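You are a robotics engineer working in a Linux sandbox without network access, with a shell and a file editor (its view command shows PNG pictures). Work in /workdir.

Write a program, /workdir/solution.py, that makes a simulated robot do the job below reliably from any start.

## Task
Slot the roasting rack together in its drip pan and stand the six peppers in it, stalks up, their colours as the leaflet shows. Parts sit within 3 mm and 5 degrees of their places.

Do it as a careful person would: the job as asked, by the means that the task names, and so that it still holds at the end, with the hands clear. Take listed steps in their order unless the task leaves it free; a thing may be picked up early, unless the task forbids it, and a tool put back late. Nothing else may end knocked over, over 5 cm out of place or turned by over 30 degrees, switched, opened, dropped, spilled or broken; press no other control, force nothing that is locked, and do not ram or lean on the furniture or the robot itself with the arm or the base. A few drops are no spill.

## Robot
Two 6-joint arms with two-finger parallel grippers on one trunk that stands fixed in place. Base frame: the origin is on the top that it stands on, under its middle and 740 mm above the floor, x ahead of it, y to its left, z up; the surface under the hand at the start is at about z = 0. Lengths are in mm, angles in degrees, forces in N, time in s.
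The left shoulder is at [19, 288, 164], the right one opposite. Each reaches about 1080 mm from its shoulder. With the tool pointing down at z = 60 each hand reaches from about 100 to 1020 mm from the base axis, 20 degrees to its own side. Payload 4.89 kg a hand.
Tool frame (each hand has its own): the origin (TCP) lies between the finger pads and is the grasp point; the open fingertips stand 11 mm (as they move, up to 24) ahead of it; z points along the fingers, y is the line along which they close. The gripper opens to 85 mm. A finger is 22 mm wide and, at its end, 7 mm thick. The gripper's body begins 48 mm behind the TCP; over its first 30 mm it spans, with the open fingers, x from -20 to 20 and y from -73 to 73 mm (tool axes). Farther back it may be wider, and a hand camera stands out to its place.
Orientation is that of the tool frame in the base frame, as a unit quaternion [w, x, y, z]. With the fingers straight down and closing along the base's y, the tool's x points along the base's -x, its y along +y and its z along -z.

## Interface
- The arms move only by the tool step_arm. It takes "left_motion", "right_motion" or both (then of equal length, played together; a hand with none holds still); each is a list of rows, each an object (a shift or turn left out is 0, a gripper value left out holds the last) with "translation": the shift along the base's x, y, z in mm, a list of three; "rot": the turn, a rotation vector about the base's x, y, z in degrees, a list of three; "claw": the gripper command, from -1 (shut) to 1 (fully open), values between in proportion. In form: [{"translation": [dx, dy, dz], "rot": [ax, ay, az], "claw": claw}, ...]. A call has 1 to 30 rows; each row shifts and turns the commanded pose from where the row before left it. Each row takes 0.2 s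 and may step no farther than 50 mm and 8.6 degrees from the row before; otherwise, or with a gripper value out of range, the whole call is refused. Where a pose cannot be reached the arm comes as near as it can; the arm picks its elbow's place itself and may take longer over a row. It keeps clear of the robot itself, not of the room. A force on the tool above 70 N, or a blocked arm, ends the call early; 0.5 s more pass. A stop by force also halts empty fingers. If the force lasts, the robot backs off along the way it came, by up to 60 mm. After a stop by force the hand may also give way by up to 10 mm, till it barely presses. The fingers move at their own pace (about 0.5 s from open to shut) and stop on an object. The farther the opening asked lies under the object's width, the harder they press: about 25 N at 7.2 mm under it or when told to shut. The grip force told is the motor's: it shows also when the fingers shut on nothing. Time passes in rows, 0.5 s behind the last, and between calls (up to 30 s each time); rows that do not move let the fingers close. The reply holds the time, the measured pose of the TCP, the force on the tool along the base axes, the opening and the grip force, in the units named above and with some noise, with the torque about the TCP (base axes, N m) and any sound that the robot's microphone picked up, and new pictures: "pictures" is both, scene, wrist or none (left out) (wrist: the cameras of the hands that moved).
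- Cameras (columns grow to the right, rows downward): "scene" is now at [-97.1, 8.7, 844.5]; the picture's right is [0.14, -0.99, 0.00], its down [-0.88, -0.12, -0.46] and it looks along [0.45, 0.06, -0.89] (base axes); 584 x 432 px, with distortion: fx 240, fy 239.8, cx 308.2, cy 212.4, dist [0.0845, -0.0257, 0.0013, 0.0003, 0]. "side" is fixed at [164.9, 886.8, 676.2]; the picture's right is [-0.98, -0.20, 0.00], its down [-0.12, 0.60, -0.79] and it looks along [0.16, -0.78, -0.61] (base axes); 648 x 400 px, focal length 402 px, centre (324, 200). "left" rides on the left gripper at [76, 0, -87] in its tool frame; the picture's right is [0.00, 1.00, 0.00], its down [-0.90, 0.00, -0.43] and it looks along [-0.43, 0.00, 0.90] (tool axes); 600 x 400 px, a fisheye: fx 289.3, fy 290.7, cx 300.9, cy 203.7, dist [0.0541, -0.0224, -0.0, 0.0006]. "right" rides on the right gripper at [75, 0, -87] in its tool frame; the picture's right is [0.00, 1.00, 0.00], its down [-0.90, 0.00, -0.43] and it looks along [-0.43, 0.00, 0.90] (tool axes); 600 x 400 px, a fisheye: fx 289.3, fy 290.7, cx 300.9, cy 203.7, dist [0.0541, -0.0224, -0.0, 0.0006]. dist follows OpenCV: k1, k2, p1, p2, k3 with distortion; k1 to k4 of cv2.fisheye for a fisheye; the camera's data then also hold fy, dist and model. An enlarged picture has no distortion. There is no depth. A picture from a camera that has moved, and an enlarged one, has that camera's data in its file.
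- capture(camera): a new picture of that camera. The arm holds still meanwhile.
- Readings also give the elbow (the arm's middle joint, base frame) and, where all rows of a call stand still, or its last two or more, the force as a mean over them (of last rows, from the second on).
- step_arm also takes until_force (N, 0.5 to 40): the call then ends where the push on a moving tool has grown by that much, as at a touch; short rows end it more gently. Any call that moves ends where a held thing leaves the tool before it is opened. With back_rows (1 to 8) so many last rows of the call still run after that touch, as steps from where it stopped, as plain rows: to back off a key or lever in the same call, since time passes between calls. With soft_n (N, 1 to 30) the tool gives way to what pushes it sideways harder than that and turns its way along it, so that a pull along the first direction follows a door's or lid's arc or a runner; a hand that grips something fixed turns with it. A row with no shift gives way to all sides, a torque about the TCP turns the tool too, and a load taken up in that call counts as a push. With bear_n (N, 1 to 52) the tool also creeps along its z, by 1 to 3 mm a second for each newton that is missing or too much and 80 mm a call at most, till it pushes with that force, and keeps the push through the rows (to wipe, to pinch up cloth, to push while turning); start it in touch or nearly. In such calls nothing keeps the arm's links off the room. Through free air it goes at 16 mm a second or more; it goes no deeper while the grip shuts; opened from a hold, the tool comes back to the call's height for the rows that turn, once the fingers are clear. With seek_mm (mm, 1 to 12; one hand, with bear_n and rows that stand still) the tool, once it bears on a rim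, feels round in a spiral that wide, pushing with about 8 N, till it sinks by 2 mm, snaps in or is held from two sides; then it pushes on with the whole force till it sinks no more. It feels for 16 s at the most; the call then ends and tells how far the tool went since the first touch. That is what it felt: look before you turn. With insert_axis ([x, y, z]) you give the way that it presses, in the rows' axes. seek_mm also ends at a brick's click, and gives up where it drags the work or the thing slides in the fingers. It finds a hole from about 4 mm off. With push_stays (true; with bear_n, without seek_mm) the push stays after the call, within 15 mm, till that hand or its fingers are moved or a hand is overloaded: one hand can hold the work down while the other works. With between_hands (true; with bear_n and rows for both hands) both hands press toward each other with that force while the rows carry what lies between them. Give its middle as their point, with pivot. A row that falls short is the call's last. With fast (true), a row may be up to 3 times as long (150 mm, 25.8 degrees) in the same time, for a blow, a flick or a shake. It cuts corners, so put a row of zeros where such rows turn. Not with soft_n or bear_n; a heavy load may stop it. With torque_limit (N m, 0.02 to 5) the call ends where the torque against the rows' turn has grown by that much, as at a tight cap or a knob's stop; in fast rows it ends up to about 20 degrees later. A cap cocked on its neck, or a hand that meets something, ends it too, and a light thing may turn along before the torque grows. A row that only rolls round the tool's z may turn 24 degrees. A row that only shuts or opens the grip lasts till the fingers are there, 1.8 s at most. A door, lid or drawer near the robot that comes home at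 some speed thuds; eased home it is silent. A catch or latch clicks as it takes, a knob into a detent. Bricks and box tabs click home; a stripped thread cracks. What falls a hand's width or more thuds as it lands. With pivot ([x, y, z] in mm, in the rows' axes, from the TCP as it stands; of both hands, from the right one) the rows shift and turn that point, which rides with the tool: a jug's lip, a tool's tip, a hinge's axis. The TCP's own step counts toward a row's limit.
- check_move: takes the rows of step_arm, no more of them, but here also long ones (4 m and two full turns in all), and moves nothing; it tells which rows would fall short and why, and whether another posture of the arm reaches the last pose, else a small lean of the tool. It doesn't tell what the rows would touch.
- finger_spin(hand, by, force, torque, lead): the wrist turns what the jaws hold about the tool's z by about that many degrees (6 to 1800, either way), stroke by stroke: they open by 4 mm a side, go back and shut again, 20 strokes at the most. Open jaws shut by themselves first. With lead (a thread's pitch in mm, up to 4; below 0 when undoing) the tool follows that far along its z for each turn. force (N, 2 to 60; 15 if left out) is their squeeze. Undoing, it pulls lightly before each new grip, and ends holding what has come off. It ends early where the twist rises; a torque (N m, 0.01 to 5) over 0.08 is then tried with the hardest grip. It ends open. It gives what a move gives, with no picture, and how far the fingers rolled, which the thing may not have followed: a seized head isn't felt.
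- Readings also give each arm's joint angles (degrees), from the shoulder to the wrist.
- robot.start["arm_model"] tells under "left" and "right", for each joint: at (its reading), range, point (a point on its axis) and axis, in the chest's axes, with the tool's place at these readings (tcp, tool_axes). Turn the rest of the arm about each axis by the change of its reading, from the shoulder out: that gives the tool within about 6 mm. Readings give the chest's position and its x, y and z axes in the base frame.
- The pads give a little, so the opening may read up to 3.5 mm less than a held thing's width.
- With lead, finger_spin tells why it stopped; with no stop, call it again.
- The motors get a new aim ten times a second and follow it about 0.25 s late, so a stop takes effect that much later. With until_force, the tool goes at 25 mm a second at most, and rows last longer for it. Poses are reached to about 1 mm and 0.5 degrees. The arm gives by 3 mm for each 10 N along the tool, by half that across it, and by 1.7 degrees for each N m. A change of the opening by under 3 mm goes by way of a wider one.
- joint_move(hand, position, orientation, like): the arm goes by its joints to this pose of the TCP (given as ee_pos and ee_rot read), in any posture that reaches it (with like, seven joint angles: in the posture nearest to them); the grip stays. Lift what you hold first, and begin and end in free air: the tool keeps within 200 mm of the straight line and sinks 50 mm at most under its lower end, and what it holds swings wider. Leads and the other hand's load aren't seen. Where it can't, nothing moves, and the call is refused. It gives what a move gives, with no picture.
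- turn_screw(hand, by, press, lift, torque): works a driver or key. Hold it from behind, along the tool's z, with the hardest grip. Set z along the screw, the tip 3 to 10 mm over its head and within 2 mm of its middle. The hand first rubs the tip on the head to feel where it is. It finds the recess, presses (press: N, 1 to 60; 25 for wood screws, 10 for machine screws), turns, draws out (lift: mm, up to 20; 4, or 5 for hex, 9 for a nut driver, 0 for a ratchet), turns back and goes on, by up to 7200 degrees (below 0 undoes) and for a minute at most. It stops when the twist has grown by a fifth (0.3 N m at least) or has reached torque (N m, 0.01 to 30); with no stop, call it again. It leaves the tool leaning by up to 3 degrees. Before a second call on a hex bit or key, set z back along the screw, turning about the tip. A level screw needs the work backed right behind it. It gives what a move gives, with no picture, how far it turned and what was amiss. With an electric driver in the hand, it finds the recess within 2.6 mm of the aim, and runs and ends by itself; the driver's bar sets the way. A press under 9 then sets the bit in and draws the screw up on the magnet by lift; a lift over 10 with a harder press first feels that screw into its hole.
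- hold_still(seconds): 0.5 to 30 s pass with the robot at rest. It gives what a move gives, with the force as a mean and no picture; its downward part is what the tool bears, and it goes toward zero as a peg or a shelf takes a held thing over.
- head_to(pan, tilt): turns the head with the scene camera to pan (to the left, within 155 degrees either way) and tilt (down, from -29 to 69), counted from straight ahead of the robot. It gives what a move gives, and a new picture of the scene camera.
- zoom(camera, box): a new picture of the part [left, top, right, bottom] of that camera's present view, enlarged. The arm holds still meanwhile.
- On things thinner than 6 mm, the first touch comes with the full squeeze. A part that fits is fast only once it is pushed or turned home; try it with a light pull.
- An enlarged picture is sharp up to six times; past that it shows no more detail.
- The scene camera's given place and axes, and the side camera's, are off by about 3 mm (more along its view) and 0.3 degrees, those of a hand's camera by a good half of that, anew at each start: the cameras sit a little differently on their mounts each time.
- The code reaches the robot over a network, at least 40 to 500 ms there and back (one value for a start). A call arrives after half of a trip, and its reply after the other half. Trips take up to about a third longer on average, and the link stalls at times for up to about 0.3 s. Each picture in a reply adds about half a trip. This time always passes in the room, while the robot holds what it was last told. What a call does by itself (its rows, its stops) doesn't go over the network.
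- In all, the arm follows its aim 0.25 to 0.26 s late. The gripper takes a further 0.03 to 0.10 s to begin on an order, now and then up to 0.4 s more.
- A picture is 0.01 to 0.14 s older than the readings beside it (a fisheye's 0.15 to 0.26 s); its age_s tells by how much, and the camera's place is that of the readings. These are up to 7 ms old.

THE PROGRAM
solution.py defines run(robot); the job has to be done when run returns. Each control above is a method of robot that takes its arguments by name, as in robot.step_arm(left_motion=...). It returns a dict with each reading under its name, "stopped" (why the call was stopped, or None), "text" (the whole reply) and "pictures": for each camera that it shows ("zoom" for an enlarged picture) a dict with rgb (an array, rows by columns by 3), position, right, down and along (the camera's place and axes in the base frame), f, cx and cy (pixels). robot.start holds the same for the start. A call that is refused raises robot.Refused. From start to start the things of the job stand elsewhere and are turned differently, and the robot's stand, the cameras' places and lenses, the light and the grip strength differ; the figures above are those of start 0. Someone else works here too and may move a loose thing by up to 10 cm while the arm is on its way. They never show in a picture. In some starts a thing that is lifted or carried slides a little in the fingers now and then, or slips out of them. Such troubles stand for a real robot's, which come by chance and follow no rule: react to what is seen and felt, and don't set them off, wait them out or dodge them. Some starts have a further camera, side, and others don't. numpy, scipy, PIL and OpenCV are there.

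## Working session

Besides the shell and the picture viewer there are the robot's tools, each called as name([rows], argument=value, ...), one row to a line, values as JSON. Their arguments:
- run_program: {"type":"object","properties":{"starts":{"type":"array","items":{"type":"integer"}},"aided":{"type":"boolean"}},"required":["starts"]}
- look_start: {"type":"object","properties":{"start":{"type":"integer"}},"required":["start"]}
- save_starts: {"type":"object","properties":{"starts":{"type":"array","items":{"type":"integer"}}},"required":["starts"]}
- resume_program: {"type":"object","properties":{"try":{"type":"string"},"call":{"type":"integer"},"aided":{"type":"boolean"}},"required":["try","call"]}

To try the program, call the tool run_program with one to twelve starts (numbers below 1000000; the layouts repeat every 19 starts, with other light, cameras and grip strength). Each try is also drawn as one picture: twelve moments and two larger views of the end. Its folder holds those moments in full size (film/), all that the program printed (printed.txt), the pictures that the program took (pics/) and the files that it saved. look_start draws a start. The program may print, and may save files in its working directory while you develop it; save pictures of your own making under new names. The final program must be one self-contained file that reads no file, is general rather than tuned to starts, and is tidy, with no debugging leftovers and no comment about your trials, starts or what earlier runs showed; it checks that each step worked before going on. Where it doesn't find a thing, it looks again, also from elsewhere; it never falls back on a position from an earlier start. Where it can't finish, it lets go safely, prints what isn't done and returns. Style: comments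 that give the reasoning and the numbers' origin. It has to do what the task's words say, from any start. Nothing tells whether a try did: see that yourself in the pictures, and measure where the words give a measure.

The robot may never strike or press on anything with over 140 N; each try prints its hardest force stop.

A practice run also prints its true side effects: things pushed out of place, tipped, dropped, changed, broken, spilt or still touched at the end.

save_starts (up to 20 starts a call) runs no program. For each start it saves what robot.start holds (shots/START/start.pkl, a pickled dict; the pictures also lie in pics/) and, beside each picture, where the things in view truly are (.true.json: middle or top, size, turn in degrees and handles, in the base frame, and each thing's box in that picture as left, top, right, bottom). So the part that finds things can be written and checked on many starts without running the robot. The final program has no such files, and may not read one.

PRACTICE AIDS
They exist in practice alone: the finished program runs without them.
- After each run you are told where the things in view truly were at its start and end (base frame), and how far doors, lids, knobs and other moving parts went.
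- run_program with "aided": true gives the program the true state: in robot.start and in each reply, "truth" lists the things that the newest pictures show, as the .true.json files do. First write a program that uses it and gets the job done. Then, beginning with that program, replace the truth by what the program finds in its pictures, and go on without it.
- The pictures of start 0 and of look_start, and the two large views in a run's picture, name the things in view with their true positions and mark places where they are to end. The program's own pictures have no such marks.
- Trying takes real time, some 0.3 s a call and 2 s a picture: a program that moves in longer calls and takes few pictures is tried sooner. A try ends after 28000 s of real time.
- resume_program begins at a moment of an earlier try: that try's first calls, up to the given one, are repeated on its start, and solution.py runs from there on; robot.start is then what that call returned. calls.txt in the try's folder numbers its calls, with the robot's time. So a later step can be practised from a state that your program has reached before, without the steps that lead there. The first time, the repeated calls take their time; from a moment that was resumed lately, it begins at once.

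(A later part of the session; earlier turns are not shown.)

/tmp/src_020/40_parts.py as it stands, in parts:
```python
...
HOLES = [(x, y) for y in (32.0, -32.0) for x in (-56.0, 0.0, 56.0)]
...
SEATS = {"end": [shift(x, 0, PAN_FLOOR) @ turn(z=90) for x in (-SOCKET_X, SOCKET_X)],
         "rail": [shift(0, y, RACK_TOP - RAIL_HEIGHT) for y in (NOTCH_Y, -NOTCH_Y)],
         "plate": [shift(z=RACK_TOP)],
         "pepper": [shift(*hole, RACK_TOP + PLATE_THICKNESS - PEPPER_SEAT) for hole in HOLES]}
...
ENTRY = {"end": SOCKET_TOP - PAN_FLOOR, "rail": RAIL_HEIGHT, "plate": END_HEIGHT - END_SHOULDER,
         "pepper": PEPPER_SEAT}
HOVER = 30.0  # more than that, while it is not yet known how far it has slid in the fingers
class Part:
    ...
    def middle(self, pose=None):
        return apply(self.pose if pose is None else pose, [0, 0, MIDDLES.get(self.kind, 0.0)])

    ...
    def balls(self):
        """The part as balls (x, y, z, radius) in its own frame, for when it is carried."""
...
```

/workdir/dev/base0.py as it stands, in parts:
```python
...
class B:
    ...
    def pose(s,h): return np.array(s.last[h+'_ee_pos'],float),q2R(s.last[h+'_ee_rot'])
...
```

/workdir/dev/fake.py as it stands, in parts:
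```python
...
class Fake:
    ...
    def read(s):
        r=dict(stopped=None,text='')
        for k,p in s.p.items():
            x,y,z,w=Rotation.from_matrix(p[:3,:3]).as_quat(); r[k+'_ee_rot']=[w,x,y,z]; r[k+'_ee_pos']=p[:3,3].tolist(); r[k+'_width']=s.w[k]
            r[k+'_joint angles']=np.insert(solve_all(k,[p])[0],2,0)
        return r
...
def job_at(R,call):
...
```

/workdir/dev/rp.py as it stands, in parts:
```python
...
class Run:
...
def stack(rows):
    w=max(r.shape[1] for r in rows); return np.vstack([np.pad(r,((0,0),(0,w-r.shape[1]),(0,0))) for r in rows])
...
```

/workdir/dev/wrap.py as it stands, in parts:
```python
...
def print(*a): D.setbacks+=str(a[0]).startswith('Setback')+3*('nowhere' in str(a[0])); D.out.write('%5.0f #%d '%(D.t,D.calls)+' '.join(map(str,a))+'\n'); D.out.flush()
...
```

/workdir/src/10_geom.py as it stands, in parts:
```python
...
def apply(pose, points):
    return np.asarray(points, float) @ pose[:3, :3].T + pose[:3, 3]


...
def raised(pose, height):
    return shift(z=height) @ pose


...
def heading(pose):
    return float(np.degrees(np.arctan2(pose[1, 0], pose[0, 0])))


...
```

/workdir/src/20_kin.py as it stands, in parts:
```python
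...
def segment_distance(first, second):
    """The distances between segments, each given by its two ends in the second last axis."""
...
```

```bash
cd /workdir; cat src/80_job.py
```

```text
# --------------------------------------------------------------------------------------------
# The job
# --------------------------------------------------------------------------------------------

# Aims beside the seat, in the part's own axes. The plate's slots have only 1 mm of play to each side.
DITHER = ((0, 0), (0, 0), (1.5, 0), (-1.5, 0), (0, 1.5), (0, -1.5))
# A pepper let go this high above its seat still has play in the hole, and rights itself as it drops.
PEPPER_DROP = 7.0


class Job:
    def __init__(self, robot):
        self.shop = Workshop(robot)
        self.troubles = 0  # since the last grasp
        self.inspected = False

    def holder(self):
        return next((hand for hand in self.shop.hands if hand.part), None)

    # ---- Getting hold of a part

    def take(self, hand, part, pose, grasp):
        """Grips the part, lying or held out by the other hand, after a last look from close by."""
        shop = self.shop
        hand.travel(backed(pose @ grasp.pose, APPROACH), shop.obstacles(), grasp.opening)
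        if hand.other.part:
            shop.measure(hand.other, shop.both_views(hand, part.middle()))
        else:
            hand.rest()
            pictures = [shop.photograph(hand), shop.photograph(hand, part.middle())]
            fit = fit_loosely(part, pose, pictures, shop.boxes(part), RESTING)
            if fit.good:
                part.pose = fit.pose
            elif part.last_seen is None or not part.within(part.last_seen, 4.0, 4.0):
                part.lose()  # unless a search has only just confirmed this place
                raise Setback(f"the {part.name} is not where it was")
        tool = part.nearest(part.pose, pose) @ grasp.pose
        way = [hand.pose, backed(tool, APPROACH), tool]
        if hand.reaches(way, shop.boxes(part), grasp.opening, other=hand.other.joints) < -2:
            raise Setback(f"the {part.name} has shifted too far for this grasp")
        if hand.creep(backed, tool, np.array([APPROACH, 24, 8, 0]) + 6 * grasp.by_touch):
            self.miss(hand, part, "touched something short of")
        if grasp.by_touch and hand.feel(backed(hand.aim, -10.0), 4.0, 1.0):
            hand.go(backed(hand.aim, 0.8 + fingertip(grasp.width) - fingertip(grasp.opening)))
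        hand.set_opening(SQUEEZE[part.kind])
        if not SQUEEZE[part.kind] + 1.5 < hand.opening < grasp.width + 4:
            hand.set_opening(grasp.opening)
            self.miss(hand, part, "did not close on")
        hand.part, hand.grip, self.troubles = part, grasp.pose, 0
        part.pose = hand.pose @ inverse(hand.grip)

    @staticmethod
    def miss(hand, part, how):
        if not hand.other.part:
            part.lose()
        raise Setback(f"the {hand.side} hand {how} the {part.name}")

    def fetch(self, name, seat):
        """Picks up the easiest part of this name; but first one that lies in the pan, being in the way."""
        shop = self.shop
        parts = [part for part in shop.lying() if part.name == name]
        parts = [part for part in parts if box_distance(part.middle() * [1, 1, 0], shop.pan.boxes()) < 10] or parts
        for part in parts:
            if part.within(shop.pan.pose @ seat, 10.0, 20.0) and self.accept(part, seat, shop.look_at_rack()):
                return
        for plan in (Planner.direct, Planner.indirect):
            picks = [(pick, part) for part in parts if (pick := plan(Planner(shop, part, seat), part.pose))]
            if picks:
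                (_, hand, pose, grasp), part = min(picks, key=lambda option: option[0].cost)
                shop.park(hand.other)
                self.take(hand, part, pose, grasp)
                hand.go(raised(hand.aim, LIFT), 10.0)
                return
        for part in parts:
            part.lose()
        raise Setback(f"no {name} lies within reach")

    def hand_over(self, giver, planner, pose, grasp):
        shop, part = self.shop, giver.part
        shop.park(giver.other)
        giver.travel(pose @ giver.grip, shop.obstacles(part))
        shop.observe(giver, giver.aim)  # with no view of its own, the taker's last look has to do
        shop.measure(giver, shop.both_views(giver, part.middle()))
        if not (side_by_side(giver.grip, grasp.pose) and planner.can_meet(giver, giver.grip, grasp, part.pose, 0.0)):
            raise Setback(f"the {part.name} has slid too far for this hand-over")
        self.take(giver.other, part, part.pose, grasp)
        giver.let_go()

    def lay_down(self, hand, pose):
        shop, part = self.shop, hand.part
        shop.park(hand.other)
        place, obstacles = pose @ hand.grip, shop.obstacles(part)
        hand.travel(hand.hover(raised(place, LIFT), obstacles), obstacles)
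        shop.observe(hand, hand.aim, [place])
        with contextlib.suppress(Setback):  # unmeasured, it still goes down by touch
            shop.measure(hand, shop.both_views(hand, part.middle()))
        exact = part.nearest(pose) @ hand.grip
        if hand.reaches([raised(exact, LIFT), exact], shop.boxes(part), hand.loose, other=hand.other.joints) > -2:
            place = exact
        if not hand.creep(raised, place, (LIFT, 35, 28, 22)):
            hand.feel(raised(hand.aim, -24.0), 4.0, 1.5)
        hand.let_go()
        part.pose = pose

    # ---- Seating it

    def deliver(self, hand, seat):
        """Seats the part if this grip allows it, or else brings about a better grip."""
        planner = Planner(self.shop, hand.part, seat)
        if self.troubles < 4:
            if placing := planner.placing(hand, hand.grip, hand.loose):
                return self.insert(hand, seat, placing[1])
            if meeting := planner.hand_over(hand, hand.grip, False) or planner.hand_over(hand, hand.grip, True):
                return self.hand_over(hand, planner, *meeting)
        place = planner.better_place(hand, hand.grip, hand.loose)
        return self.put_down(hand) if place is None else self.lay_down(hand, place)

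    def put_down(self, hand):
        """Lays the part where such a part lay before or, failing that, anywhere on the boards."""
        part, planner = hand.part, Planner(self.shop, hand.part)
        for pose in itertools.chain(planner.free_places(hand, hand.grip, hand.loose), planner.any_places(hand)):
            with contextlib.suppress(NoWay):
                self.lay_down(hand, pose)
                part.lose()  # it may have fallen over
                return
        raise Setback(f"there is no place to put the {part.name} down")

    def insert(self, hand, seat, wanted):
        """Holds the part over its seat, measures it against the pan, and feels it down."""
        shop, part = self.shop, hand.part
        place, low = wanted @ hand.grip, ENTRY[part.kind] + HOVER
        shop.park(hand.other)
        hand.travel(hand.hover(raised(place, low), shop.obstacles(part)), shop.obstacles(part))
        if not shop.observe(hand, raised(place, low), [place, backed(place, APPROACH)]):
            raise Setback(f"the {hand.other.side} hand finds no view of the {part.name}")
        if self.height(part, seat) > low + 15:
            hand.go(raised(self.take_aim(hand, seat), low), 7.0)
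        for aside in DITHER:
            if self.lower(hand, seat, self.take_aim(hand, seat, aside)):
                break
            self.lift_clear(hand, wanted)
        else:
            raise Setback(f"the {part.name} does not go in")
        hand.let_go()
        if not self.accept(part, seat, shop.follow_pan(shop.both_views(hand, part.middle()))):
            part.lose()
            raise Setback(f"the {part.name} is not seen to sit in its place")

    def take_aim(self, hand, seat, aside=(0, 0)):
        """Measures the part against the pan; returns the tool's pose with the part in its seat."""
        shop, part = self.shop, hand.part
        between = (part.middle() + part.middle(shop.pan.pose @ seat)) / 2
        shop.measure(hand, shop.follow_pan(shop.both_views(hand, between)))
        wanted = part.nearest(shop.pan.pose @ seat)
        self.lift_clear(hand, wanted)
        place = wanted @ shift(*aside) @ hand.grip
        way = [raised(place, ENTRY[part.kind] + HOVER), place, backed(place, APPROACH)]
        if hand.reaches(way, shop.boxes(part), hand.loose, other=hand.other.joints) < -2:
            raise Setback(f"the {part.name} has slid too far to be seated from here")
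        return place

    @staticmethod
    def lift_clear(hand, wanted):
        """Raises the part till no corner of it hangs down into the rack."""
        lacking = ENTRY[hand.part.kind] + 8 + hand.part.lowest(wanted) - hand.part.lowest()
        if lacking > 2:
            hand.go(raised(hand.aim, lacking), 4.0)

    def height(self, part, seat):
        return (part.middle() - part.middle(self.shop.pan.pose @ seat))[2]

    def lower(self, hand, seat, place):
        """Feels the part down into its seat; returns whether it is then far enough in to be let go.

        A sheet let go early jams, so it is taken right home: gently, then harder past a lead-in."""
        shop, part = self.shop, hand.part
        heights = ENTRY[part.kind] + np.array([20, 15, 10, 6, 3])
        if part.colour:
            hand.creep(raised, place, [*heights[::2], *PEPPER_DROP + np.array([22, 12, 6, 3, 0])])
            return self.height(part, seat) < 2 * PEPPER_DROP
        if hand.creep(raised, place, heights):
            return False
        for force in (4.0, 4.0, 7.0):
            hand.feel(raised(hand.aim, -2.5 - self.height(part, seat)), force, 1.2)
            shop.measure(hand, shop.follow_pan(shop.both_views(hand, part.middle())))
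            if part.within(shop.pan.pose @ seat, 2.0, 2.5):
                return True
            height = self.height(part, seat)
            if height > ENTRY[part.kind] - 2 and not part.within(raised(shop.pan.pose @ seat, height), 1.0, 3.0):
                break  # it stands on the rim
        return False

    def accept(self, part, seat, pictures):
        """Counts the part as seated if the pictures show it so."""
        pan = self.shop.pan
        if self.shop.sits(part, seat, pictures):
            part.seat, part.pose = seat, pan.pose @ seat
            pan.riders.append(part)
        return part.seat is seat

    # ---- The whole

    def recover(self):
        """After a setback: owns up to what has been dropped, and takes the hands out of the work."""
        for hand in self.shop.hands:
            if hand.part and not hand.feels_part():
                part, hand.part = hand.part, None
                if hand.other.part is not part:
                    part.lose()
        for hand in sorted(self.shop.hands, key=lambda hand: -hand.pose[2, 3]):
            with contextlib.suppress(Setback):  # one that is blocked must not keep the other there
                hand.rise(self.shop.boxes(hand.part))

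    def persist(self, action, is_done, tries):
        """Repeats an action till its aim is met, recovering from setbacks; returns whether it is."""
        upset, self.shop.setbacks = False, 0
        for _ in range(tries):
            if is_done() and not upset:
                break
            try:
                if upset:
                    self.recover()
                upset = False
                if not is_done():
                    action()
            except Setback as trouble:
                print(f"Setback: {trouble}.")
                upset, self.troubles = True, self.troubles + 1
                self.shop.setbacks += 1
        return is_done()

    def advance(self, name, seat):
        """The next step toward filling the seat."""
        self.shop.find_missing()
        if hand := self.holder():
            self.deliver(hand, seat)
        else:
            self.fetch(name, seat)

    def inspect(self):
        """Looks the rack over. A pepper that has been disturbed since is due to be set again."""
        shop = self.shop
        shop.find_missing()
        pictures = shop.look_at_rack()
        for part in [rider for rider in shop.pan.riders if not shop.sits(rider, rider.seat, pictures)]:
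            if part.colour:
                shop.pan.riders.remove(part)
                part.seat = None
                part.lose()
            else:
                print(f"A last look does not confirm that one {part.name} still sits in its place.")
        self.inspected = True

    def steps(self, holes=range(len(HOLES))):
        """The leaflet's steps, each as the name of a part and its seat. It leaves the peppers' order free."""
        colours = self.shop.colours or ["unknown"] * len(HOLES)
        return ([(kind, seat) for kind in STEEL for seat in SEATS[kind]]
                + [(f"{colours[hole]} pepper", SEATS["pepper"][hole]) for hole in holes])

    def fill(self, name, seat):
        """Does one step, if it is not done and such a part is to be had; returns whether it is done."""
        shop = self.shop
        if not shop.is_filled(seat) and any(part.name == name and part.seat is None for part in shop.pieces):
            self.persist(functools.partial(self.advance, name, seat), functools.partial(shop.is_filled, seat), 20)
            self.persist(lambda: self.put_down(self.holder()), lambda: not self.holder(), 3)
        return shop.is_filled(seat)

    def build(self):
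        """Goes through the steps; steel that is missing ends it, as all that follows rests on it."""
        if all(self.fill(*step) for step in self.steps(holes=())) and self.shop.pan.pose is not None:
            for step in self.steps(filling_order(self.shop)):
                self.fill(*step)


def run(robot):
    job = Job(robot)
    shop = job.shop
    if job.persist(shop.survey, lambda: bool(shop.homes), 4):
        for _ in range(3):
            job.build()
            job.inspected = False
            job.persist(job.inspect, lambda: job.inspected, 3)
            if all(part.seat is not None for part in shop.pieces):
                break
    for hand in shop.hands:
        job.persist(functools.partial(shop.park, hand), lambda hand=hand: shop.is_parked(hand), 3)
    left = [name for name, seat in job.steps() if not shop.is_filled(seat)]
    print("Not in place: " + ", ".join(left) + "." if left else "The rack is built and the peppers stand in it.")
```

```bash
cd /workdir; cat src/70_shop.py
```

```text
# --------------------------------------------------------------------------------------------
# The workshop: what is known of where things are, and the looking that keeps it true
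# --------------------------------------------------------------------------------------------

TABLE = box(np.eye(4), (-50, 650), (-550, 800), (-10, 10))
LOOKOUTS = np.array([(300, 440, 0), (320, -150, 0), (280, 150, 0), (150, -350, 0), (450, 650, 0)], float)
# Views: the bearings from the thing to the camera that suit (or any), the elevation, the distance.
OVERVIEWS = [((), 88, 400), ((0,), 55, 330)]
CLOSE_VIEWS = [((), 85, 260), ((0, 180), 50, 260), ((90, 270), 50, 260)]
# From all round, near and far, so that a camera's shift can be told from its turn.
PAN_VIEWS = [((0,), 60, 250), ((120,), 60, 250), ((240,), 60, 250), ((), 85, 180), ((), 38, 330)]

# Spreads along and about a thing's own axes: at rest as it should lie, fallen, and in its seat.
RESTING = {"end": ((4, 3, 0.3), (1, 0.3, 2)), "rail": ((4, 3, 0.3), (1, 0.2, 2)),
           "plate": ((4, 4, 1.2), (1, 1, 2)), "pepper": ((0.6, 3, 3), (5, 1, 0))}
FLAT_ON_TABLE = (4, 4, 0), (0, 0, 2)
FALLEN = {"end": ((5, 5, 5), (15, 5, 5)), "rail": ((5, 5, 5), (20, 3, 3)),
          "plate": ((5, 5, 5), (6, 6, 4)), "pepper": ((5, 5, 5), (8, 8, 0))}
SEATED = {"end": ((1.5, 1.5, 3), (3, 2, 1)), "rail": ((1.5, 1.5, 3), (4, 2, 1)),
          "plate": ((1.5, 1.5, 3), (3, 2, 1)), "pepper": ((0.5, 0.5, 3), (4, 4, 0))}
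# Along and about the tool's axes: between flat pads a sheet can only slide and pivot.
PINCHED = (6, 0.25, 6), (0.3, 5, 0.3)
ROUND_IN_HAND = (6, 1, 6), (3, 6, 3)
# The sheets that stand in a board's holders, and how.
HOLDERS = {"rack board": ("rail", [shift(0, y, BOARD_TOP) for y in (-100, -52)]),
           "pepper board": ("end", [shift(x, 0, BOARD_TOP) @ turn(z=90) for x in (-115, -68)])}


def rests(part, level, fallen):
    """The ways in which a thing may lie on a level surface."""
    if part.kind == "pepper":  # its axis rises by 7 degrees to the stalk
        return [shift(z=level + 14) @ turn(y=83) @ shift(z=-MIDDLES["pepper"])]
    flat = [shift(z=level + 5) @ turn(x=90)] * (fallen and part.kind in ("end", "rail"))
    return [shift(z=level)] + flat


def fit_loosely(part, guess, pictures, boxes, spreads):
    guess = part.alike(guess)[0]
    fit = Fit(part, guess, freedom(guess, *spreads.get(part.kind, FLAT_ON_TABLE)), pictures, boxes)
    return refit_along(part, fit, pictures, boxes) if fit.support > UNLIKELY else fit


def round_about(place, reach):
    return box(shift(*place[:2]), (-reach, reach), (-reach, reach), (-10, 10))


class Workshop:
    def __init__(self, robot):
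        self.robot = robot
        self.hands = left, right = Hand(robot, "left"), Hand(robot, "right")
        left.other, right.other = right, left
        self.lenses = {camera: Picture(data, NO_LOAD, None) for camera, data in robot.start["pictures"].items()}
        self.leaflet, self.pan = Part("leaflet"), Part("pan")
        self.boards = [Part(kind) for kind in HOLDERS]
        self.pieces = ([Part(kind) for kind in ("plate", "end", "end", "rail", "rail")]
                       + [Part("pepper", colour) for colour in COLOURS * 2])
        self.colours = None  # for the holes, as the leaflet shows them
        self.homes = []  # the kind and the first place of each piece
        self.setbacks = 0  # in the present step
        self.random = np.random.default_rng(0)

    def jitter(self, count=None):
        """Random extra costs that grow as setbacks repeat, so that the same way is not tried again."""
        return self.random.uniform(0, 10 * np.clip(self.setbacks - 1, 0, 4), count)

    def boxes(self, *but):
        return [solid for part in [self.leaflet, self.pan] + self.boards + self.pieces
                if part.pose is not None and part not in but for solid in part.boxes()]

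    def obstacles(self, *but):
        """The boxes, and all the room that a thing might take up whose place is not known."""
        boxes = self.boxes(*but)
        if self.leaflet.pose is None:
            boxes.append(box(np.eye(4), (400, 900), (-600, 800), (0, 295)))
        if any(part.pose is None for part in [self.pan] + self.pieces):
            boxes.append(box(np.eye(4), (-50, 900), (-600, 800), (0, TALLEST - 15)))
        return boxes

    def lying(self):
        """The pieces that are known to be neither in a hand nor in the rack."""
        held = [hand.part for hand in self.hands]
        return [part for part in self.pieces if part.pose is not None and part.seat is None and part not in held]

    # ---- Pictures

    def photograph(self, hand=None, target=None):
        """A picture by a hand's camera or else the head's; with a target, enlarged round that."""
        camera = hand.side if hand else "scene"
        if target is None:
            data = self.robot.capture(camera=camera)["pictures"][camera]
        else:
            lens, half = self.lenses[camera], 140 if hand else 50
            if hand:
                target = apply(lens.pose @ inverse(hand.pose @ CAMERA_IN_TOOL), target)
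            u, v = np.clip(lens.project(target), half, np.array(lens.rgb.shape[1::-1]) - half).astype(int).tolist()
            data = self.robot.zoom(camera=camera, box=[u - half, v - half, u + half, v + half])["pictures"]["zoom"]
        arms = np.vstack([arm_balls(arm.side, arm.joints, arm.pose, arm.opening) for arm in self.hands])
        return Picture(data, arms, hand.mount if hand else None)

    @staticmethod
    def is_parked(hand):
        return np.abs(hand.joints - PARKED).max() < 3

    def park(self, hand):
        if not self.is_parked(hand):
            hand.travel(skeleton(hand.side, PARKED)[0][0], self.obstacles(hand.part), FULL_OPENING)

    def take_view(self, hand, points, view, boxes, to_come=(), faces=()):
        """Brings an empty hand's camera to where it sees the points; returns whether it could.

        boxes may hide them; to_come are poses that the other hand must still be able to take;
        faces are the normals of planes that should not be seen edge-on."""
        bearings, elevation, distance = view
        poses, costs = [], []
        for bearing, higher, farther, roll in itertools.product(
                range(0, 360, 20), (0, -12, 12, 24), (0, 70, 160), (90, 270, 0, 180)):
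            if elevation + higher <= 90:  # the target lies 12 degrees off the axis, away from the fingers
                poses.append(turn(z=bearing) @ turn(y=90 - elevation - higher) @ shift(z=distance + farther)
                             @ DOWN @ turn(z=roll) @ turn(x=-12))
                off = min((abs((bearing - wanted + 180) % 360 - 180) for wanted in bearings), default=0)
                costs.append(off + 1.5 * abs(higher) + farther / 4 + 15 * (roll % 180 == 0))
        cameras = shift(*points.mean(0)) @ np.array(poses)
        tools = cameras @ inverse(CAMERA_IN_TOOL)
        joints, obstacles, other = solve_all(hand.side, tools), self.obstacles(), hand.other
        obstacles += [solid for pose in to_come[:1] for solid in other.part.boxes(pose @ inverse(other.grip))]
        costs = costs + np.abs(joints - hand.joints).sum(1) / 15 + self.jitter(len(costs))
        for normal in faces:
            costs += 200 * np.maximum(0.45 - np.abs(unit(cameras[:, :3, 3] - points.mean(0)) @ normal), 0)
        good = np.argsort(costs)[:np.isfinite(costs).sum()]
        for posture in [other.joints] + [solve_all(other.side, [pose]) for pose in to_come]:
            if len(good) and np.isfinite(posture).all():
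                good = good[hand.clearance(joints[good], obstacles, 20.0, FULL_OPENING, other=posture) > 8]
        arm = arm_balls(other.side, other.joints, other.pose, other.opening)

        def cost(k):
            eye = cameras[k, :3, 3]
            return costs[k] + 100 * np.mean(behind_balls(eye, points, arm) | hidden(eye, points, boxes))

        for k in sorted(good[:80], key=cost)[:3]:
            with contextlib.suppress(NoWay):
                hand.travel(tools[k], obstacles, FULL_OPENING)
                hand.rest()
                return True
        return False

    def look_at(self, target, views, enlarged=False, hand=None):
        """Pictures of a place from these views, by the empty hand on its side unless one is named."""
        free = [hand] if hand else [hand for hand in self.hands[::1 if target[1] > 60 else -1] if not hand.part]
        for hand in free:
            if not hand.other.part:
                self.park(hand.other)
            pictures = [self.photograph(hand, target if enlarged else None)
                        for view in views if self.take_view(hand, target[None], view, self.leaflet_boxes())]
            if pictures:
                return pictures
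        return []

    def leaflet_boxes(self):
        return [] if self.leaflet.pose is None else self.leaflet.boxes()

    # ---- Finding things

    def is_possible(self, part, pose, pictures):
        """Whether a piece there would take up no other's room, and show its own colour."""
        if part not in self.pieces:
            return True
        balls = carried(pose, part.balls)[:, :3]
        taken = box_distance(balls, self.boxes(part, self.pan, *self.boards)) < 1.0
        return (taken.mean() < 0.25 and balls[:, 2].min() > -4
                and (not part.colour or has_its_colour(part, pose, pictures, self.boxes(part))))

    def candidates(self, part, pictures, area, level, fallen):
        """Fits of the thing at the places in the area where the pictures show something like it."""
        guesses = [guess for rest in rests(part, level, fallen)
                   for guess in search(part, rest, pictures, self.leaflet_boxes(), area, 4)]
        # A sheet on its side, or a half-built rack, differs but little from itself turned round.
        guesses += [about(part.middle(guess), turn(z=180)) @ guess
                    for guess in guesses if part.riders or (lean(guess) > 45 and not part.colour)]
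        return [fit_loosely(part, guess, pictures, self.boxes(part), FALLEN if fallen else RESTING)
                for guess in guesses]

    def find(self, parts, pictures, level):
        """Gives their places to those of the things that the pictures show lying as they should."""
        sorts = {part.name: part for part in parts}.values()
        fits = [(fit, sort.name) for sort in sorts for fit in self.candidates(sort, pictures, TABLE, level, False)]
        for fit, name in sorted(fits, key=lambda found: -found[0].support):
            part = next((part for part in parts if part.name == name and part.pose is None), None)
            if part and fit.good and self.is_possible(part, fit.pose, pictures):
                part.move_to(fit.pose)

    def find_boards(self, pictures):
        """A board is hard to tell from the table, so it is sought under the sheets that stand on it."""
        for board in self.boards:
            kind, holders = HOLDERS[board.kind]
            guesses = [same @ inverse(holder) for sheet in self.lying() if sheet.kind == kind and lean(sheet.pose) < 8
                       for same in sheet.alike(sheet.pose) for holder in holders]
            guesses = [shift(*guess[:2, 3]) @ turn(z=heading(guess)) for guess in guesses]
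            fits = [fit_loosely(board, guess, pictures, self.boxes(board), RESTING)
                    for guess in guesses + [board.pose] * (board.pose is not None)]
            best = max((fit for fit in fits if fit.seen > 80), key=lambda fit: fit.support, default=None)
            if best and (best.good or board.pose is None):
                board.pose = best.pose

    def review(self, pictures):
        """Follows the lying pieces that the pictures show, and gives up the places of those gone."""
        for part in self.lying():
            fit = fit_loosely(part, part.pose, pictures, self.boxes(part), RESTING)
            if fit.seen > 100 and fit.support > SURE and not part.within(fit.pose, 2.5, 2.5):
                part.pose = fit.pose
            elif fit.seen > 100 and fit.support < UNLIKELY:
                part.lose()

    def locate(self, part):
        """Seeks a thing round its last place, then all over the table; returns whether it is found."""
        stations = [(place, OVERVIEWS) for place in LOOKOUTS]
        likely = [] if part.last_seen is None else [part.last_seen]
        if likely:
            stations.insert(0, (part.middle(part.last_seen) * [1, 1, 0], CLOSE_VIEWS))
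        levels = [PAN_FLOOR] if part in self.pieces else [0.0]
        if part in self.pieces and self.pan.pose is not None:  # it may have fallen into or on to the rack
            likely += [self.pan.pose @ seat for seat in SEATS[part.kind] if not self.is_filled(seat)]
            levels += [RACK_TOP] * bool(self.pan.riders)
        for place, views in stations:
            pictures = self.look_at(place, views)
            if not pictures:
                continue
            self.review(pictures)
            fits = [fit_loosely(part, guess, pictures, self.boxes(part), FALLEN) for guess in likely]
            for level in levels:
                fits += self.candidates(part, pictures, round_about(place, 220), level, True)
            fits = [fit for fit in fits
                    if fit.support > UNLIKELY and fit.seen > 40 and self.is_possible(part, fit.pose, pictures)]
            for fit in sorted(fits, key=lambda fit: -fit.support)[:2]:
                close = self.look_at(part.middle(fit.pose), CLOSE_VIEWS, True) or pictures
                fit = fit_loosely(part, fit.pose, close, self.boxes(part), FALLEN)
                if fit.good and self.is_possible(part, fit.pose, close):
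                    part.move_to(fit.pose)
                    self.find_boards(pictures)
                    return True
        return False

    def find_missing(self):
        """Finds whatever is not known to be anywhere. The job goes on without a piece that is gone."""
        for thing in (self.leaflet, self.pan):
            if thing.pose is None and not self.locate(thing):
                raise Setback(f"the {thing.name} is nowhere to be seen")
        while part := next((part for part in self.pieces if part.pose is None), None):
            if not self.locate(part):
                print(f"One {part.name} is nowhere to be seen.")
                self.pieces.remove(part)

    def survey(self):
        """Finds everything, and on the way measures how the hand cameras sit on their mounts."""
        for hand in self.hands:
            self.park(hand)
        pictures = [self.photograph(hand) for hand in (None, *self.hands)]
        for thing in (self.leaflet, self.pan):
            self.find([thing], pictures, 0.0)
            if thing.pose is None and not self.locate(thing):
                raise Setback(f"the {thing.name} is nowhere to be seen")
        self.colours = self.colours or self.read_leaflet()
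        if not self.colours:
            raise Setback("the leaflet's colours cannot be made out")
        views = [self.look_at(self.pan.middle(), PAN_VIEWS, hand=hand) for hand in self.hands]
        mounts, fewest = calibrate(self.pan, views, self.leaflet_boxes())
        if fewest < 4:
            self.pan.lose()
            raise Setback("the views of the pan do not agree")
        for hand, mount in zip(self.hands, mounts):
            hand.mount = mount
        pictures = [picture for place in LOOKOUTS[1::-1] for picture in self.look_at(place, OVERVIEWS)]
        self.find(self.pieces, pictures, BOARD_TOP)
        self.find_boards(pictures)
        self.homes = [(part.kind, part.pose) for part in self.lying()]

    def read_leaflet(self):
        """The colours for the holes: through the head's camera, or else from nearer by."""
        panel = apply(self.leaflet.pose @ SHEET_OF_LEAFLET, [130, 60, 0])
        colours = read_colours(self.photograph(None, panel), self.leaflet)
        for view in (((180,), 55, 300), ((140, 220), 45, 250), ((180,), 70, 220)):
            if not colours:
                pictures = self.look_at(panel, [view], True)
                colours = pictures and read_colours(pictures[0], self.leaflet)
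        return colours

    # ---- Measuring

    def observe(self, hand, tool, to_come=()):
        """Brings the other hand's camera to look at the held part, as it will be at this tool pose.

        It looks square to the part's slipping, if it can get there. Returns whether it has a view."""
        part, pose = hand.part, tool @ inverse(hand.grip)
        bearing = heading((tool if part.colour else pose) @ turn(z=90))
        points = carried(pose, part.balls)[::1 if part.colour else 3, :3]
        faces = [tool[:3, 1]] + [pose[:3, 1]] * (not part.colour)
        view = (bearing, bearing + 180), 42, 280
        return self.take_view(hand.other, points, view, self.boxes(part), [tool, *to_come], faces)

    def both_views(self, hand, target):
        hand.rest()
        return [self.photograph(hand), self.photograph(hand.other, target)]

    def measure(self, hand, pictures):
        """Finds out how the part now lies in the fingers."""
        part, fits = hand.part, []
        for slide, pivot in [(0, 0), *itertools.product((0, 20, -20), (14, -14, 28, -28)), (25, 0), (-25, 0)]:
            guess = hand.pose @ shift(x=slide) @ turn(y=pivot) @ inverse(hand.grip)
            free = freedom(hand.pose, *(ROUND_IN_HAND if part.colour else PINCHED), part.middle(guess) - hand.pose[:3, 3])
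            fits.append(Fit(part, guess, free, pictures, self.boxes(part)))
            if fits[-1].good and fits[-1].support > SURE:
                break
        # Of two fits that are about as good, the smaller slip is the likelier.
        best = max(fits, key=lambda fit: (fit.good, fit.support - apart(part.pose, fit.pose)[1] / 500))
        best = refit_along(part, best, pictures, self.boxes(part))
        if not best.good:
            raise Setback(f"the pictures do not show how the {part.name} lies in the hand")
        part.pose, hand.grip = best.pose, inverse(best.pose) @ hand.pose

    def follow_pan(self, pictures):
        """Checks that the pan is where it was, follows it if nudged, and sets the pictures right by it."""
        pan, boxes = self.pan, self.boxes(self.pan, *self.pan.riders)
        fit = fit_loosely(pan, pan.pose, pictures, boxes, RESTING)
        # Dark and half hidden, it shows weakly; but chance would not keep it just where it was.
        if not (fit.good or fit.support > UNLIKELY and pan.within(fit.pose, 2.0, 1.0)):
            pan.lose()
            raise Setback("the pan is not where it was")
        if not pan.within(fit.pose, 1.2, 0.6):  # less than that is the pictures' own error
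            pan.move_to(fit.pose)
        Fit(pan, pan.pose, freedom(pan.pose, (0.1, 0.1, 0), (0, 0, 0.05)), pictures, boxes).align(pictures)
        return pictures

    def look_at_rack(self):
        return self.follow_pan(self.look_at(self.pan.middle() + 50 * UP, CLOSE_VIEWS, True))

    def is_filled(self, seat):
        return any(rider.seat is seat for rider in self.pan.riders)

    def sits(self, part, seat, pictures):
        """Whether the part is seen in its seat, with room for the errors of measuring.

        These are about 0.6 mm and 1 degree; and a pepper's lean shows a quarter less than it is."""
        wanted = self.pan.pose @ seat
        fit = Fit(part, wanted, freedom(wanted, *SEATED[part.kind]), pictures, self.boxes(part))
        return fit.good and part.within(wanted, 2.3, 3.2, fit.pose)
```

```bash
cd /workdir; sed -i "s/,D.last\['right_wrist_force'\],terr(part/,terr(part/" solution.py; tail -5 solution.py | cut -c1-200
```

```text
            T=[x for x in robot.capture(camera='scene').get('truth') or [] if x['name']=='rack rail']
            e=part.middle()-d*110-B
            print('PROBE dir a%.1f f%.1f'%(d@a,d@f),'touch',t,'end at a %.1f f %.1f z %.1f'%(e@a,e@f,e[2]),terr(part,part.pose,T))
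            R.go(tool); ok=1; break
        if not ok: print('PROBE skipped',tgt,d)
```

resume_program(try="runs/020_start118", call=188, aided=true)

```text
start 118: the program ran to its end; ended at 582 s after 60 calls; force stops 0; side effects: rack rail1 is still touched; picture: runs/024_start118/film.png
truly, at the start (base frame, mm): drip pan middle [313.0, 168.0, 13.0], turned 99.0 degrees; rack end middle [288.0, -13.0, 51.0], turned 1.0 degrees; rack rail middle [190.0, 455.0, 26.0], turned -90.0 degrees; rack end middle [289.0, -60.0, 51.0], turned 1.0 degrees; rack rail middle [238.0, 455.0, 26.0], turned -90.0 degrees; holed plate middle [340.0, 455.0, 24.0], turned -90.0 degrees; red pepper middle [349.0, -175.0, 24.0], turned -3.0 degrees; yellow pepper middle [232.0, -124.0, 24.0], turned 5.0 degrees; green pepper middle [234.0, -230.0, 24.0], turned 4.0 degrees; green pepper middle [348.0, -122.0, 24.0], turned -174.0 degrees; yellow pepper middle [350.0, -228.0, 24.0], turned 179.0 degrees; red pepper middle [233.0, -177.0, 24.0], turned 175.0 degrees; roasting rack leaflet middle [560.0, 152.0, 133.0], turned -90.0 degrees; pepper board middle [290.0, -128.0, 12.0], turned -89.0 degrees; blue dish cloth middle [281.0, -372.0, 19.0]; rack board middle [290.0, 455.0, 11.0], turned -90.0 degrees
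truly, at the end (base frame, mm): drip pan middle [313.0, 168.0, 13.0], turned 99.0 degrees; rack end middle [328.0, 74.0, 46.0], turned 9.0 degrees; rack rail middle [190.0, 455.0, 26.0], turned -90.0 degrees; rack end middle [297.0, 262.0, 46.0], turned 9.0 degrees; rack rail middle [426.0, 353.0, 112.0], turned -175.0 degrees; holed plate middle [340.0, 455.0, 24.0], turned -90.0 degrees; red pepper middle [349.0, -176.0, 24.0], turned 19.0 degrees; yellow pepper middle [232.0, -125.0, 24.0], turned 25.0 degrees; green pepper middle [234.0, -231.0, 24.0], turned 18.0 degrees; green pepper middle [348.0, -123.0, 24.0], turned 161.0 degrees; yellow pepper middle [350.0, -229.0, 24.0], turned 155.0 degrees; red pepper middle [233.0, -178.0, 24.0], turned 151.0 degrees; rack board middle [290.0, 455.0, 11.0], turned -90.0 degrees; roasting rack leaflet middle [570.0, 152.0, 133.0], turned -93.0 degrees; red napkin middle [301.0, 709.0, 13.0]; door lever middle [722.0, 1061.0, 281.0], turned to -0.0 degrees (shut 0.0, open 40.0)
truly, parts that move: door lever turns from 0 (shut) to 40 (open) degrees: -0 at the start, -0 to -0 on the way, -0 at the end
```

```bash
cd /workdir; grep -a -v '^ *$' runs/024_start118/log.txt | cut -c1-220 | head -80
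```

```text
  417 #196 left [-49.8   0.2  81.6  81.6  90.4   0.3]
  447 #202      touch f4 short 8.3 [1.5, 5.5, -2.1]
  447 #203 PROBE dir a1.0 f0.0 touch True end at a 179.1 f 5.8 z 341.2 err[-1.4  1.8 -0.8] yaw0.8 lean0.5/0
  466 #208      touch f4 short 38.7 [1.2, -2.3, -0.4]
  466 #209 PROBE dir a1.0 f0.0 touch True end at a 211.6 f 0.4 z 261.3 err[-2.1  0.7 -0.7] yaw0.2 lean0.5/1
  482 #214      touch f4 short 46.3 [-0.3, -0.1, -0.6]
  482 #215 PROBE dir a1.0 f0.0 touch True end at a 219.2 f 2.7 z 214.2 !!err[-1.8  1.6 -0.8] yaw-0.4 lean0.2/0
  499 #220      touch f4 short 45.4 [2.5, -1.3, -1.2]
  499 #221 PROBE dir a1.0 f0.0 touch True end at a 218.4 f 2.3 z 190.7 err[-1.7  0.8 -0.3] yaw-0.2 lean0.2/0
  517 #226      touch f4 short 42.8 [2.4, -1.3, -1.2]
  517 #227 PROBE dir a1.0 f0.0 touch True end at a 215.7 f 2.6 z 164.3 err[-1.5  0.7 -0.7] yaw0.2 lean0.2/0
  534 #232      touch f4 short 39.7 [2.3, -2.5, -0.3]
  534 #233 PROBE dir a1.0 f0.0 touch True end at a 212.6 f 2.6 z 134.8 err[-0.9  0.8 -0.2] yaw-0.2 lean0.1/0
  555 #240 PROBE dir a1.0 f0.0 touch the right hand was stopped: it fell short end at a 207.9 f 3.0 z 111.7 err[-1.3  1.1 -0.3] yaw-0.3 lean0.5/0
  578 #245      touch f4 short 36.1 [2.6, 0.1, -0.1]
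  578 #246 PROBE dir a0.7 f0.7 touch True end at a 187.3 f 51.3 z 111.6 err[-2.2 -0.6 -0.4] yaw-0.5 lean0.4/0
  581 #247 PROBE skipped [165.4 330.9 164.0] [1.0 0.1 0.0]
  581 #247 PROBE skipped [165.4 330.9 260.0] [1.0 0.1 0.0]
  581 #247 PROBE skipped [201.3 300.6 164.0] [0.6 0.8 0.0]
  581 #247 PROBE skipped [182.2 316.7 164.0] [0.6 0.8 0.0]
  581 #247 PROBE skipped [165.4 330.9 164.0] [0.6 0.8 0.0]
  581 #247 PROBE skipped [144.0 349.0 164.0] [0.6 0.8 0.0]
  581 #247 PROBE skipped [165.4 330.9 260.0] [0.6 0.8 0.0]
  581 #247 PROBE skipped [165.4 330.9 340.0] [0.6 0.8 0.0]
  581 #248 FINAL end[-95   0  46]/0 rail[303  77  26]/0 end[95  1 46]/0 rail[ 165 -141  112]/0 hole[279 -72  24]/0 red [-345   18   24]/84 yell[-277  126   24]/84 gree[-382  140   24]/84 gree[-293   11   24]/84 yell[-398
  581 #248 cpu 8
```

```bash
cd /workdir; cat dev/sim.py; cat dev/fake.py; cat dev/sub.py; cat dev/build.sh; ls shots | head -30; ls runs | tail -50 | tr '\n' ' '
```

```text
# the whole job on a perfect robot that always sees the truth; reports plans and the least real gaps
exec(open('/workdir/dev/fake.py').read())
import multiprocessing as mp,traceback,time
def one(a):
    r,flip,upto=a; R=Run(r); job,F=job_at(R,R.L['states'][0]['call']); s=job.shop; out=[]; t0=time.process_time()
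    if any(p.pose is None for p in s.pieces): return r,['unknown pieces']
    if flip: s.pan.pose=s.pan.pose@turn(z=180)
    s.photograph=lambda *a:None; s.follow_pan=lambda p:p; s.sits=lambda *a:True
    def measure(h,pics):
        if h.part.kind=='rail' and getattr(h,'fresh',0) and abs(apply(h.grip,[0,0,14])[0])>25 and not(h.other.part):
            ax=np.cross(UP,h.part.middle()-apply(h.pose,[0,0,14]))@h.pose[:3,1]
            h.part.pose=h.pose@about([0,0,14],turn(y=14*np.sign(ax)))@inverse(h.grip); h.grip=inverse(h.part.pose)@h.pose
        h.fresh=0
    s.measure=measure
    class FF:
        def __init__(f,pose): f.pose=pose; f.good=True
    globals()['fit_loosely']=lambda part,guess,*a:FF(part.pose)
    gap=[99,'']; step=F.step_arm
    def step_arm(**k):
        side='left' if 'left_motion' in k else 'right'; n=len(F.trace); c=k[side+'_motion'][0].get('claw')
        if c is not None: w=(c+1)*42.5; F.w[side]=4 if w<1 else 31.5 if abs(w-26)<.1 else w
        res=step(**k)
        for _,P in F.trace[n:]:
            caps={sd:skeleton(sd,solve_all(sd,[P[sd]]))[1][0] for sd in P}
            for h in s.hands:
                if h.part and not h.other.part:
                    pts=carried(P[h.side],h.load)[:,:3]
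                    for sd in P:
                        m=5 if sd==h.side else 8
                        d=segment_distance(np.stack([pts,pts],1)[:,None],caps[sd][None,:m]).min(0)-LINK_RADII[:m]
                        if d.min()<gap[0]: gap[:]=d.min(),'%s in %s/%s %s'%(h.part.kind,h.side[0],sd[0],LINKS[d.argmin()])
        return res
    F.step_arm=step_arm
    def lower(h,seat,place): h.go(place); return True
    job.lower=lower
    for m in('take','insert','hand_over','lay_down','put_down'):
        def w(*a,f=getattr(job,m),m=m):
            if m=='take': a[0].fresh=not a[0].other.part
            out.append(m[0].upper()+a[0].side[0]+('%.0f'%a[3].cost if m=='take' else '@%s'%a[0].part.middle(a[2]).round().astype(int) if m=='hand_over' else '')); return f(*a)
        setattr(job,m,w)
    globals()['print']=lambda *a:out.append('<'+a[0][9:50]+'>')
    s.locate=lambda p:(p.move_to(p.last_seen),True)[1]
    try:
        for st in job.steps(holes=()):
            out.append('|'+st[0][:1])
            if not job.fill(*st): out.append('FAILED'); break
        if upto:
            t=time.process_time(); o=filling_order(s); out.append('order%s[%.0fs]'%(o,time.process_time()-t))
            for st in job.steps(o)[5:]:
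                out.append('|')
                if not job.fill(*st): out.append('FAILED')
    except Exception: out.append(traceback.format_exc())
    return r[4:]+'f'*flip,out+['gap %.0f %s'%tuple(gap),'cpu %.0f'%(time.process_time()-t0)]
if __name__=='__main__':
    J=[(os.path.basename(d),int(f),int(sys.argv[2])) for p in sys.argv[3:] for d in sorted(glob.glob('/workdir/runs/'+p)) for f in sys.argv[1]]
    for r,out in mp.Pool(2,maxtasksperchild=1).imap(one,J): sys.stdout.write(r+' '+' '.join(out)+'\n'); sys.stdout.flush()
# a perfect robot without cameras, started from a logged state
exec(open('/workdir/dev/rp.py').read().split("if __name__")[0])
class Stop(Exception): pass
class Fake:
    class Refused(Exception): pass
    def __init__(s,aims,widths=(85,85)):
        s.p=dict(zip(('left','right'),aims)); s.w=dict(zip(('left','right'),widths)); s.trace=[]; s.start=s.read(); s.start['pictures']={}
    def read(s):
        r=dict(stopped=None,text='')
        for k,p in s.p.items():
            x,y,z,w=Rotation.from_matrix(p[:3,:3]).as_quat(); r[k+'_ee_rot']=[w,x,y,z]; r[k+'_ee_pos']=p[:3,3].tolist(); r[k+'_width']=s.w[k]
            r[k+'_joint angles']=np.insert(solve_all(k,[p])[0],2,0)
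        return r
    def step_arm(s,**k):
        side='left' if 'left_motion' in k else 'right'
        for row in k[side+'_motion']:
            s.p[side]=moved(s.p[side],row['translation'],row['rot']); s.trace.append((side,dict(s.p)))
        return s.read()
    def check_move(s,**k): return s.read()
    def capture(s,**k): raise Stop
    zoom=capture
def job_at(R,call):
    st=[s for s in R.L['states'] if s['call']<=call][-1]
    P=st['parts']; w=[85 if h[1] is None else 31.5 if P[h[1]][1] else 4 for h in st['hands']]
    F=Fake([h[3] for h in st['hands']],w); job=Job(F); s=job.shop
    s.pieces=[Part(k,c) for k,c,*_ in P[4:]]; A=[s.leaflet,s.pan]+s.boards+s.pieces
    for p,(k,c,pose,last,seat) in zip(A,P):
        p.pose,p.last_seen=pose,last
        if seat is not None: p.seat=SEATS[k][seat]; s.pan.riders.append(p)
    s.colours,s.homes=st['colours'],st['homes']
    for h,(m,i,g,aim) in zip(s.hands,st['hands']): h.mount,h.part,h.grip,h.aim=m,None if i is None else A[i],g,aim
    return job,F
def pairs(P,n=3):
    a,b=[skeleton(k,solve_all(k,[P[k]]))[1][0] for k in('left','right')]
    d=segment_distance(a[:,None],b[None])-LINK_RADII[:,None]-LINK_RADII
    return ' '.join('%s-%s %.0f'%(LINKS[i],LINKS[j],d[i,j]) for i,j in zip(*np.unravel_index(np.argsort(d.ravel())[:n],d.shape)))
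def sub(p,a,b):
    s=open(p).read(); assert s.count(a)==1,(p,a,s.count(a)); open(p,'w').write(s.replace(a,b))
G,K,H,T,SH,V,SE,P,S,J,W=['/workdir/src/%s.py'%n for n in '10_geom 20_kin 30_hand 40_parts 45_shapes 50_vision 55_search 60_plan 70_shop 80_job'.split()]+['/workdir/dev/wrap.py']
#!/bin/bash
# build.sh [run call]  -> solution.py with the logging wrapper (and a saved state to resume from)
cd /workdir; cat src/[0-9]*.py dev/wrap.py > solution.py
if [ -n "$1" ]; then python3 - "$1" "$2" <<'P'
import pickle,sys,glob,base64
L=pickle.load(open(glob.glob(f'/workdir/runs/{sys.argv[1]}*/log.pkl')[0],'rb'))
st=[s for s in L['states'] if s['call']<=int(sys.argv[2])][-1]; print('resume at call',st['call'])
open('/workdir/solution.py','a').write("import base64\nRESUME=pickle.loads(base64.b64decode(%r))\n"%base64.b64encode(pickle.dumps(dict(state=st))))
P
fi
python3 -c "exec(open('/workdir/solution.py').read())"
0
1
10
11
12
13
14
15
16
17
18
2
3
4
5
6
7
8
9
012_start9 013_start21 013_start41 014_start19 014_start20 014_start25 014_start26 014_start28 014_start31 014_start36 014_start43 015_start0 016_start0 016_start2 017_start0 017_start12 017_start2 017_start9 018_start3 018_start4 018_start5 018_start6 019_start102 019_start103 019_start105 019_start106 019_start107 019_start108 019_start109 019_start110 019_start111 019_start112 019_start113 019_start115 020_start104 020_start109 020_start113 020_start114 020_start116 020_start117 020_start118 020_start119 020_start120 020_start124 020_start125 020_start126 021_start118 022_start118 023_start118 024_start118 
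```

```bash
cd /workdir; ls runs | grep -E '^0(19|20)' | tr '\n' ' '; cat > /tmp/lump.py <<'E'
exec(open('/workdir/dev/fake.py').read())
seen={}
for d in sorted(glob.glob('/workdir/runs/020_*'))+sorted(glob.glob('/workdir/runs/019_*')):
    r=os.path.basename(d); lay=int(r.split('start')[1])%19
    if lay in seen: continue
    try: R=Run(r); job,F=job_at(R,R.L['states'][0]['call'])
    except Exception as e: continue
    seen[lay]=job.shop
Q=[-90,-70,-50,-30,-12,0,15,30]
print(Q)
def gap(pts,q):
    c=np.array([60-138*np.sin(np.radians(q)),420-138*np.cos(np.radians(q)),159]); up=np.array([np.cos(np.radians(q))*np.sin(np.radians(-22)),-np.sin(np.radians(q))*np.sin(np.radians(-22)),np.cos(np.radians(22))])
    return segment_distance(np.stack([pts,pts],1),np.array([c,c+65*up])).min()-81
for lay,s in sorted(seen.items()):
    o=[]
    for kind in('end','rail','plate'):
        p=Part(kind)
        for seat in SEATS[kind]:
            pts=np.vstack([apply(raised(s.pan.pose@seat,h),p.balls[:,:3]) for h in np.linspace(0,ENTRY[kind]+HOVER+40,6)])
            o.append([gap(pts,q) for q in Q])
    o=np.array(o)
    rails=[p for p in s.pieces if p.kind=='rail' and p.pose is not None]
    rg=[min(gap(apply(raised(p.pose,55),p.balls[:,:3]),q) for p in rails) for q in Q]
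    stalk=apply(s.pan.pose,[(x,y,z) for x,y in HOLES for z in(90,115)]+[(x,y,87) for x in(-95,95) for y in(-16,16)])
    print(lay,s.pan.pose[:2,3].round(),round(heading(s.pan.pose)),'steel',o.min(0).round().astype(int),'railpick',np.round(rg).astype(int),'stalk',round(min(gap(stalk,q) for q in range(-90,90,5))),[p.middle()[:2].round().astype(int).tolist() for p in rails])
E
python3 /tmp/lump.py
```

```text
019_start102 019_start103 019_start105 019_start106 019_start107 019_start108 019_start109 019_start110 019_start111 019_start112 019_start113 019_start115 020_start104 020_start109 020_start113 020_start114 020_start116 020_start117 020_start118 020_start119 020_start120 020_start124 020_start125 020_start126 [-90, -70, -50, -30, -12, 0, 15, 30]
0 [340. 106.] 91 steel [127  96  81  91 120 146 181 217] railpick [-10  -8   5  31  66  93 126 158] stalk 135 [[275, 401], [228, 404]]
1 [339. 125.] -1 steel [136  98  74  71  93 116 150 186] railpick [ -4   1  17  47  84 111 145 177] stalk 126 [[288, 405], [240, 405]]
2 [296. 162.] -96 steel [ 61  28  16  36  72 100 136 170] railpick [-16 -17 -11  18  52  74 102 127] stalk 76 [[236, 461], [188, 464]]
3 [321. 165.] -83 steel [ 70  39  24  41  77 105 141 176] railpick [ -4   0  20  59  98 124 155 182] stalk 82 [[291, 466], [243, 467]]
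4 [313. 167.] -81 steel [ 66  32  16  31  67  95 131 166] railpick [-17 -17 -11  18  53  77 106 132] stalk 74 [[238, 455], [190, 455]]
5 [248. 156.] -87 steel [ 64  21 -11 -16  13  40  76 112] railpick [-17 -17  -6  26  63  87 116 143] stalk 42 [[244, 461], [196, 460]]
6 [208. 109.] -5 steel [149 104  65  34  24  31  54  86] railpick [-17 -17  -8  18  52  78 111 142] stalk 77 [[246, 412], [197, 409]]
7 [285. 120.] -177 steel [143 100  67  51  58  75 106 141] railpick [ -9  -7   5  31  66  92 125 157] stalk 105 [[279, 397], [231, 401]]
8 [310. 173.] -85 steel [ 58  26  12  32  68  96 132 167] railpick [-17 -15  -2  33  70  94 124 150] stalk 72 [[253, 463], [205, 462]]
9 [253. 182.] -17 steel [ 59  15 -24 -32  -2  25  61  96] railpick [ -5   0  18  55  94 120 151 180] stalk 30 [[287, 455], [240, 455]]
10 [279. 156.] -17 steel [ 81  38   8   5  31  57  92 128] railpick [-17 -17  -5  28  64  89 117 144] stalk 59 [[242, 465], [193, 462]]
11 [297. 114.] -76 steel [116  76  51  46  66  89 123 159] railpick [-16 -17 -15   2  34  59  90 120] stalk 91 [[234, 415], [186, 417]]
12 [ 96. 186.] 20 steel [ 50   6 -31 -46 -48 -41 -25  -1] railpick [-17 -17 -11  19  54  78 107 133] stalk -4 [[238, 455], [190, 456]]
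13 [307. 165.] -96 steel [ 63  33  25  46  83 111 147 182] railpick [-17 -17 -11  18  53  77 106 132] stalk 83 [[237, 455], [189, 456]]
14 [271. 179.] -23 steel [ 51   9 -20 -11  21  47  81 117] railpick [-17 -17 -10  20  55  78 105 131] stalk 35 [[239, 462], [190, 464]]
15 [280. 174.] -98 steel [ 46  11  -1  20  58  86 122 156] railpick [-17 -17  -8  24  60  84 112 139] stalk 59 [[238, 462], [190, 461]]
16 [261. 179.] -91 steel [ 39  -1 -24  -8  27  56  92 126] railpick [-17 -17  -9  22  57  81 109 135] stalk 41 [[240, 462], [192, 463]]
17 [300. 118.] -155 steel [159 126 104  91  95 110 138 171] railpick [-11 -10   0  25  61  87 120 150] stalk 130 [[275, 414], [228, 420]]
18 [238. 188.] 0 steel [ 76  34  -4 -32 -26  -3  32  68] railpick [-16 -17  -9  22  57  81 110 136] stalk 25 [[236, 461], [187, 460]]
```

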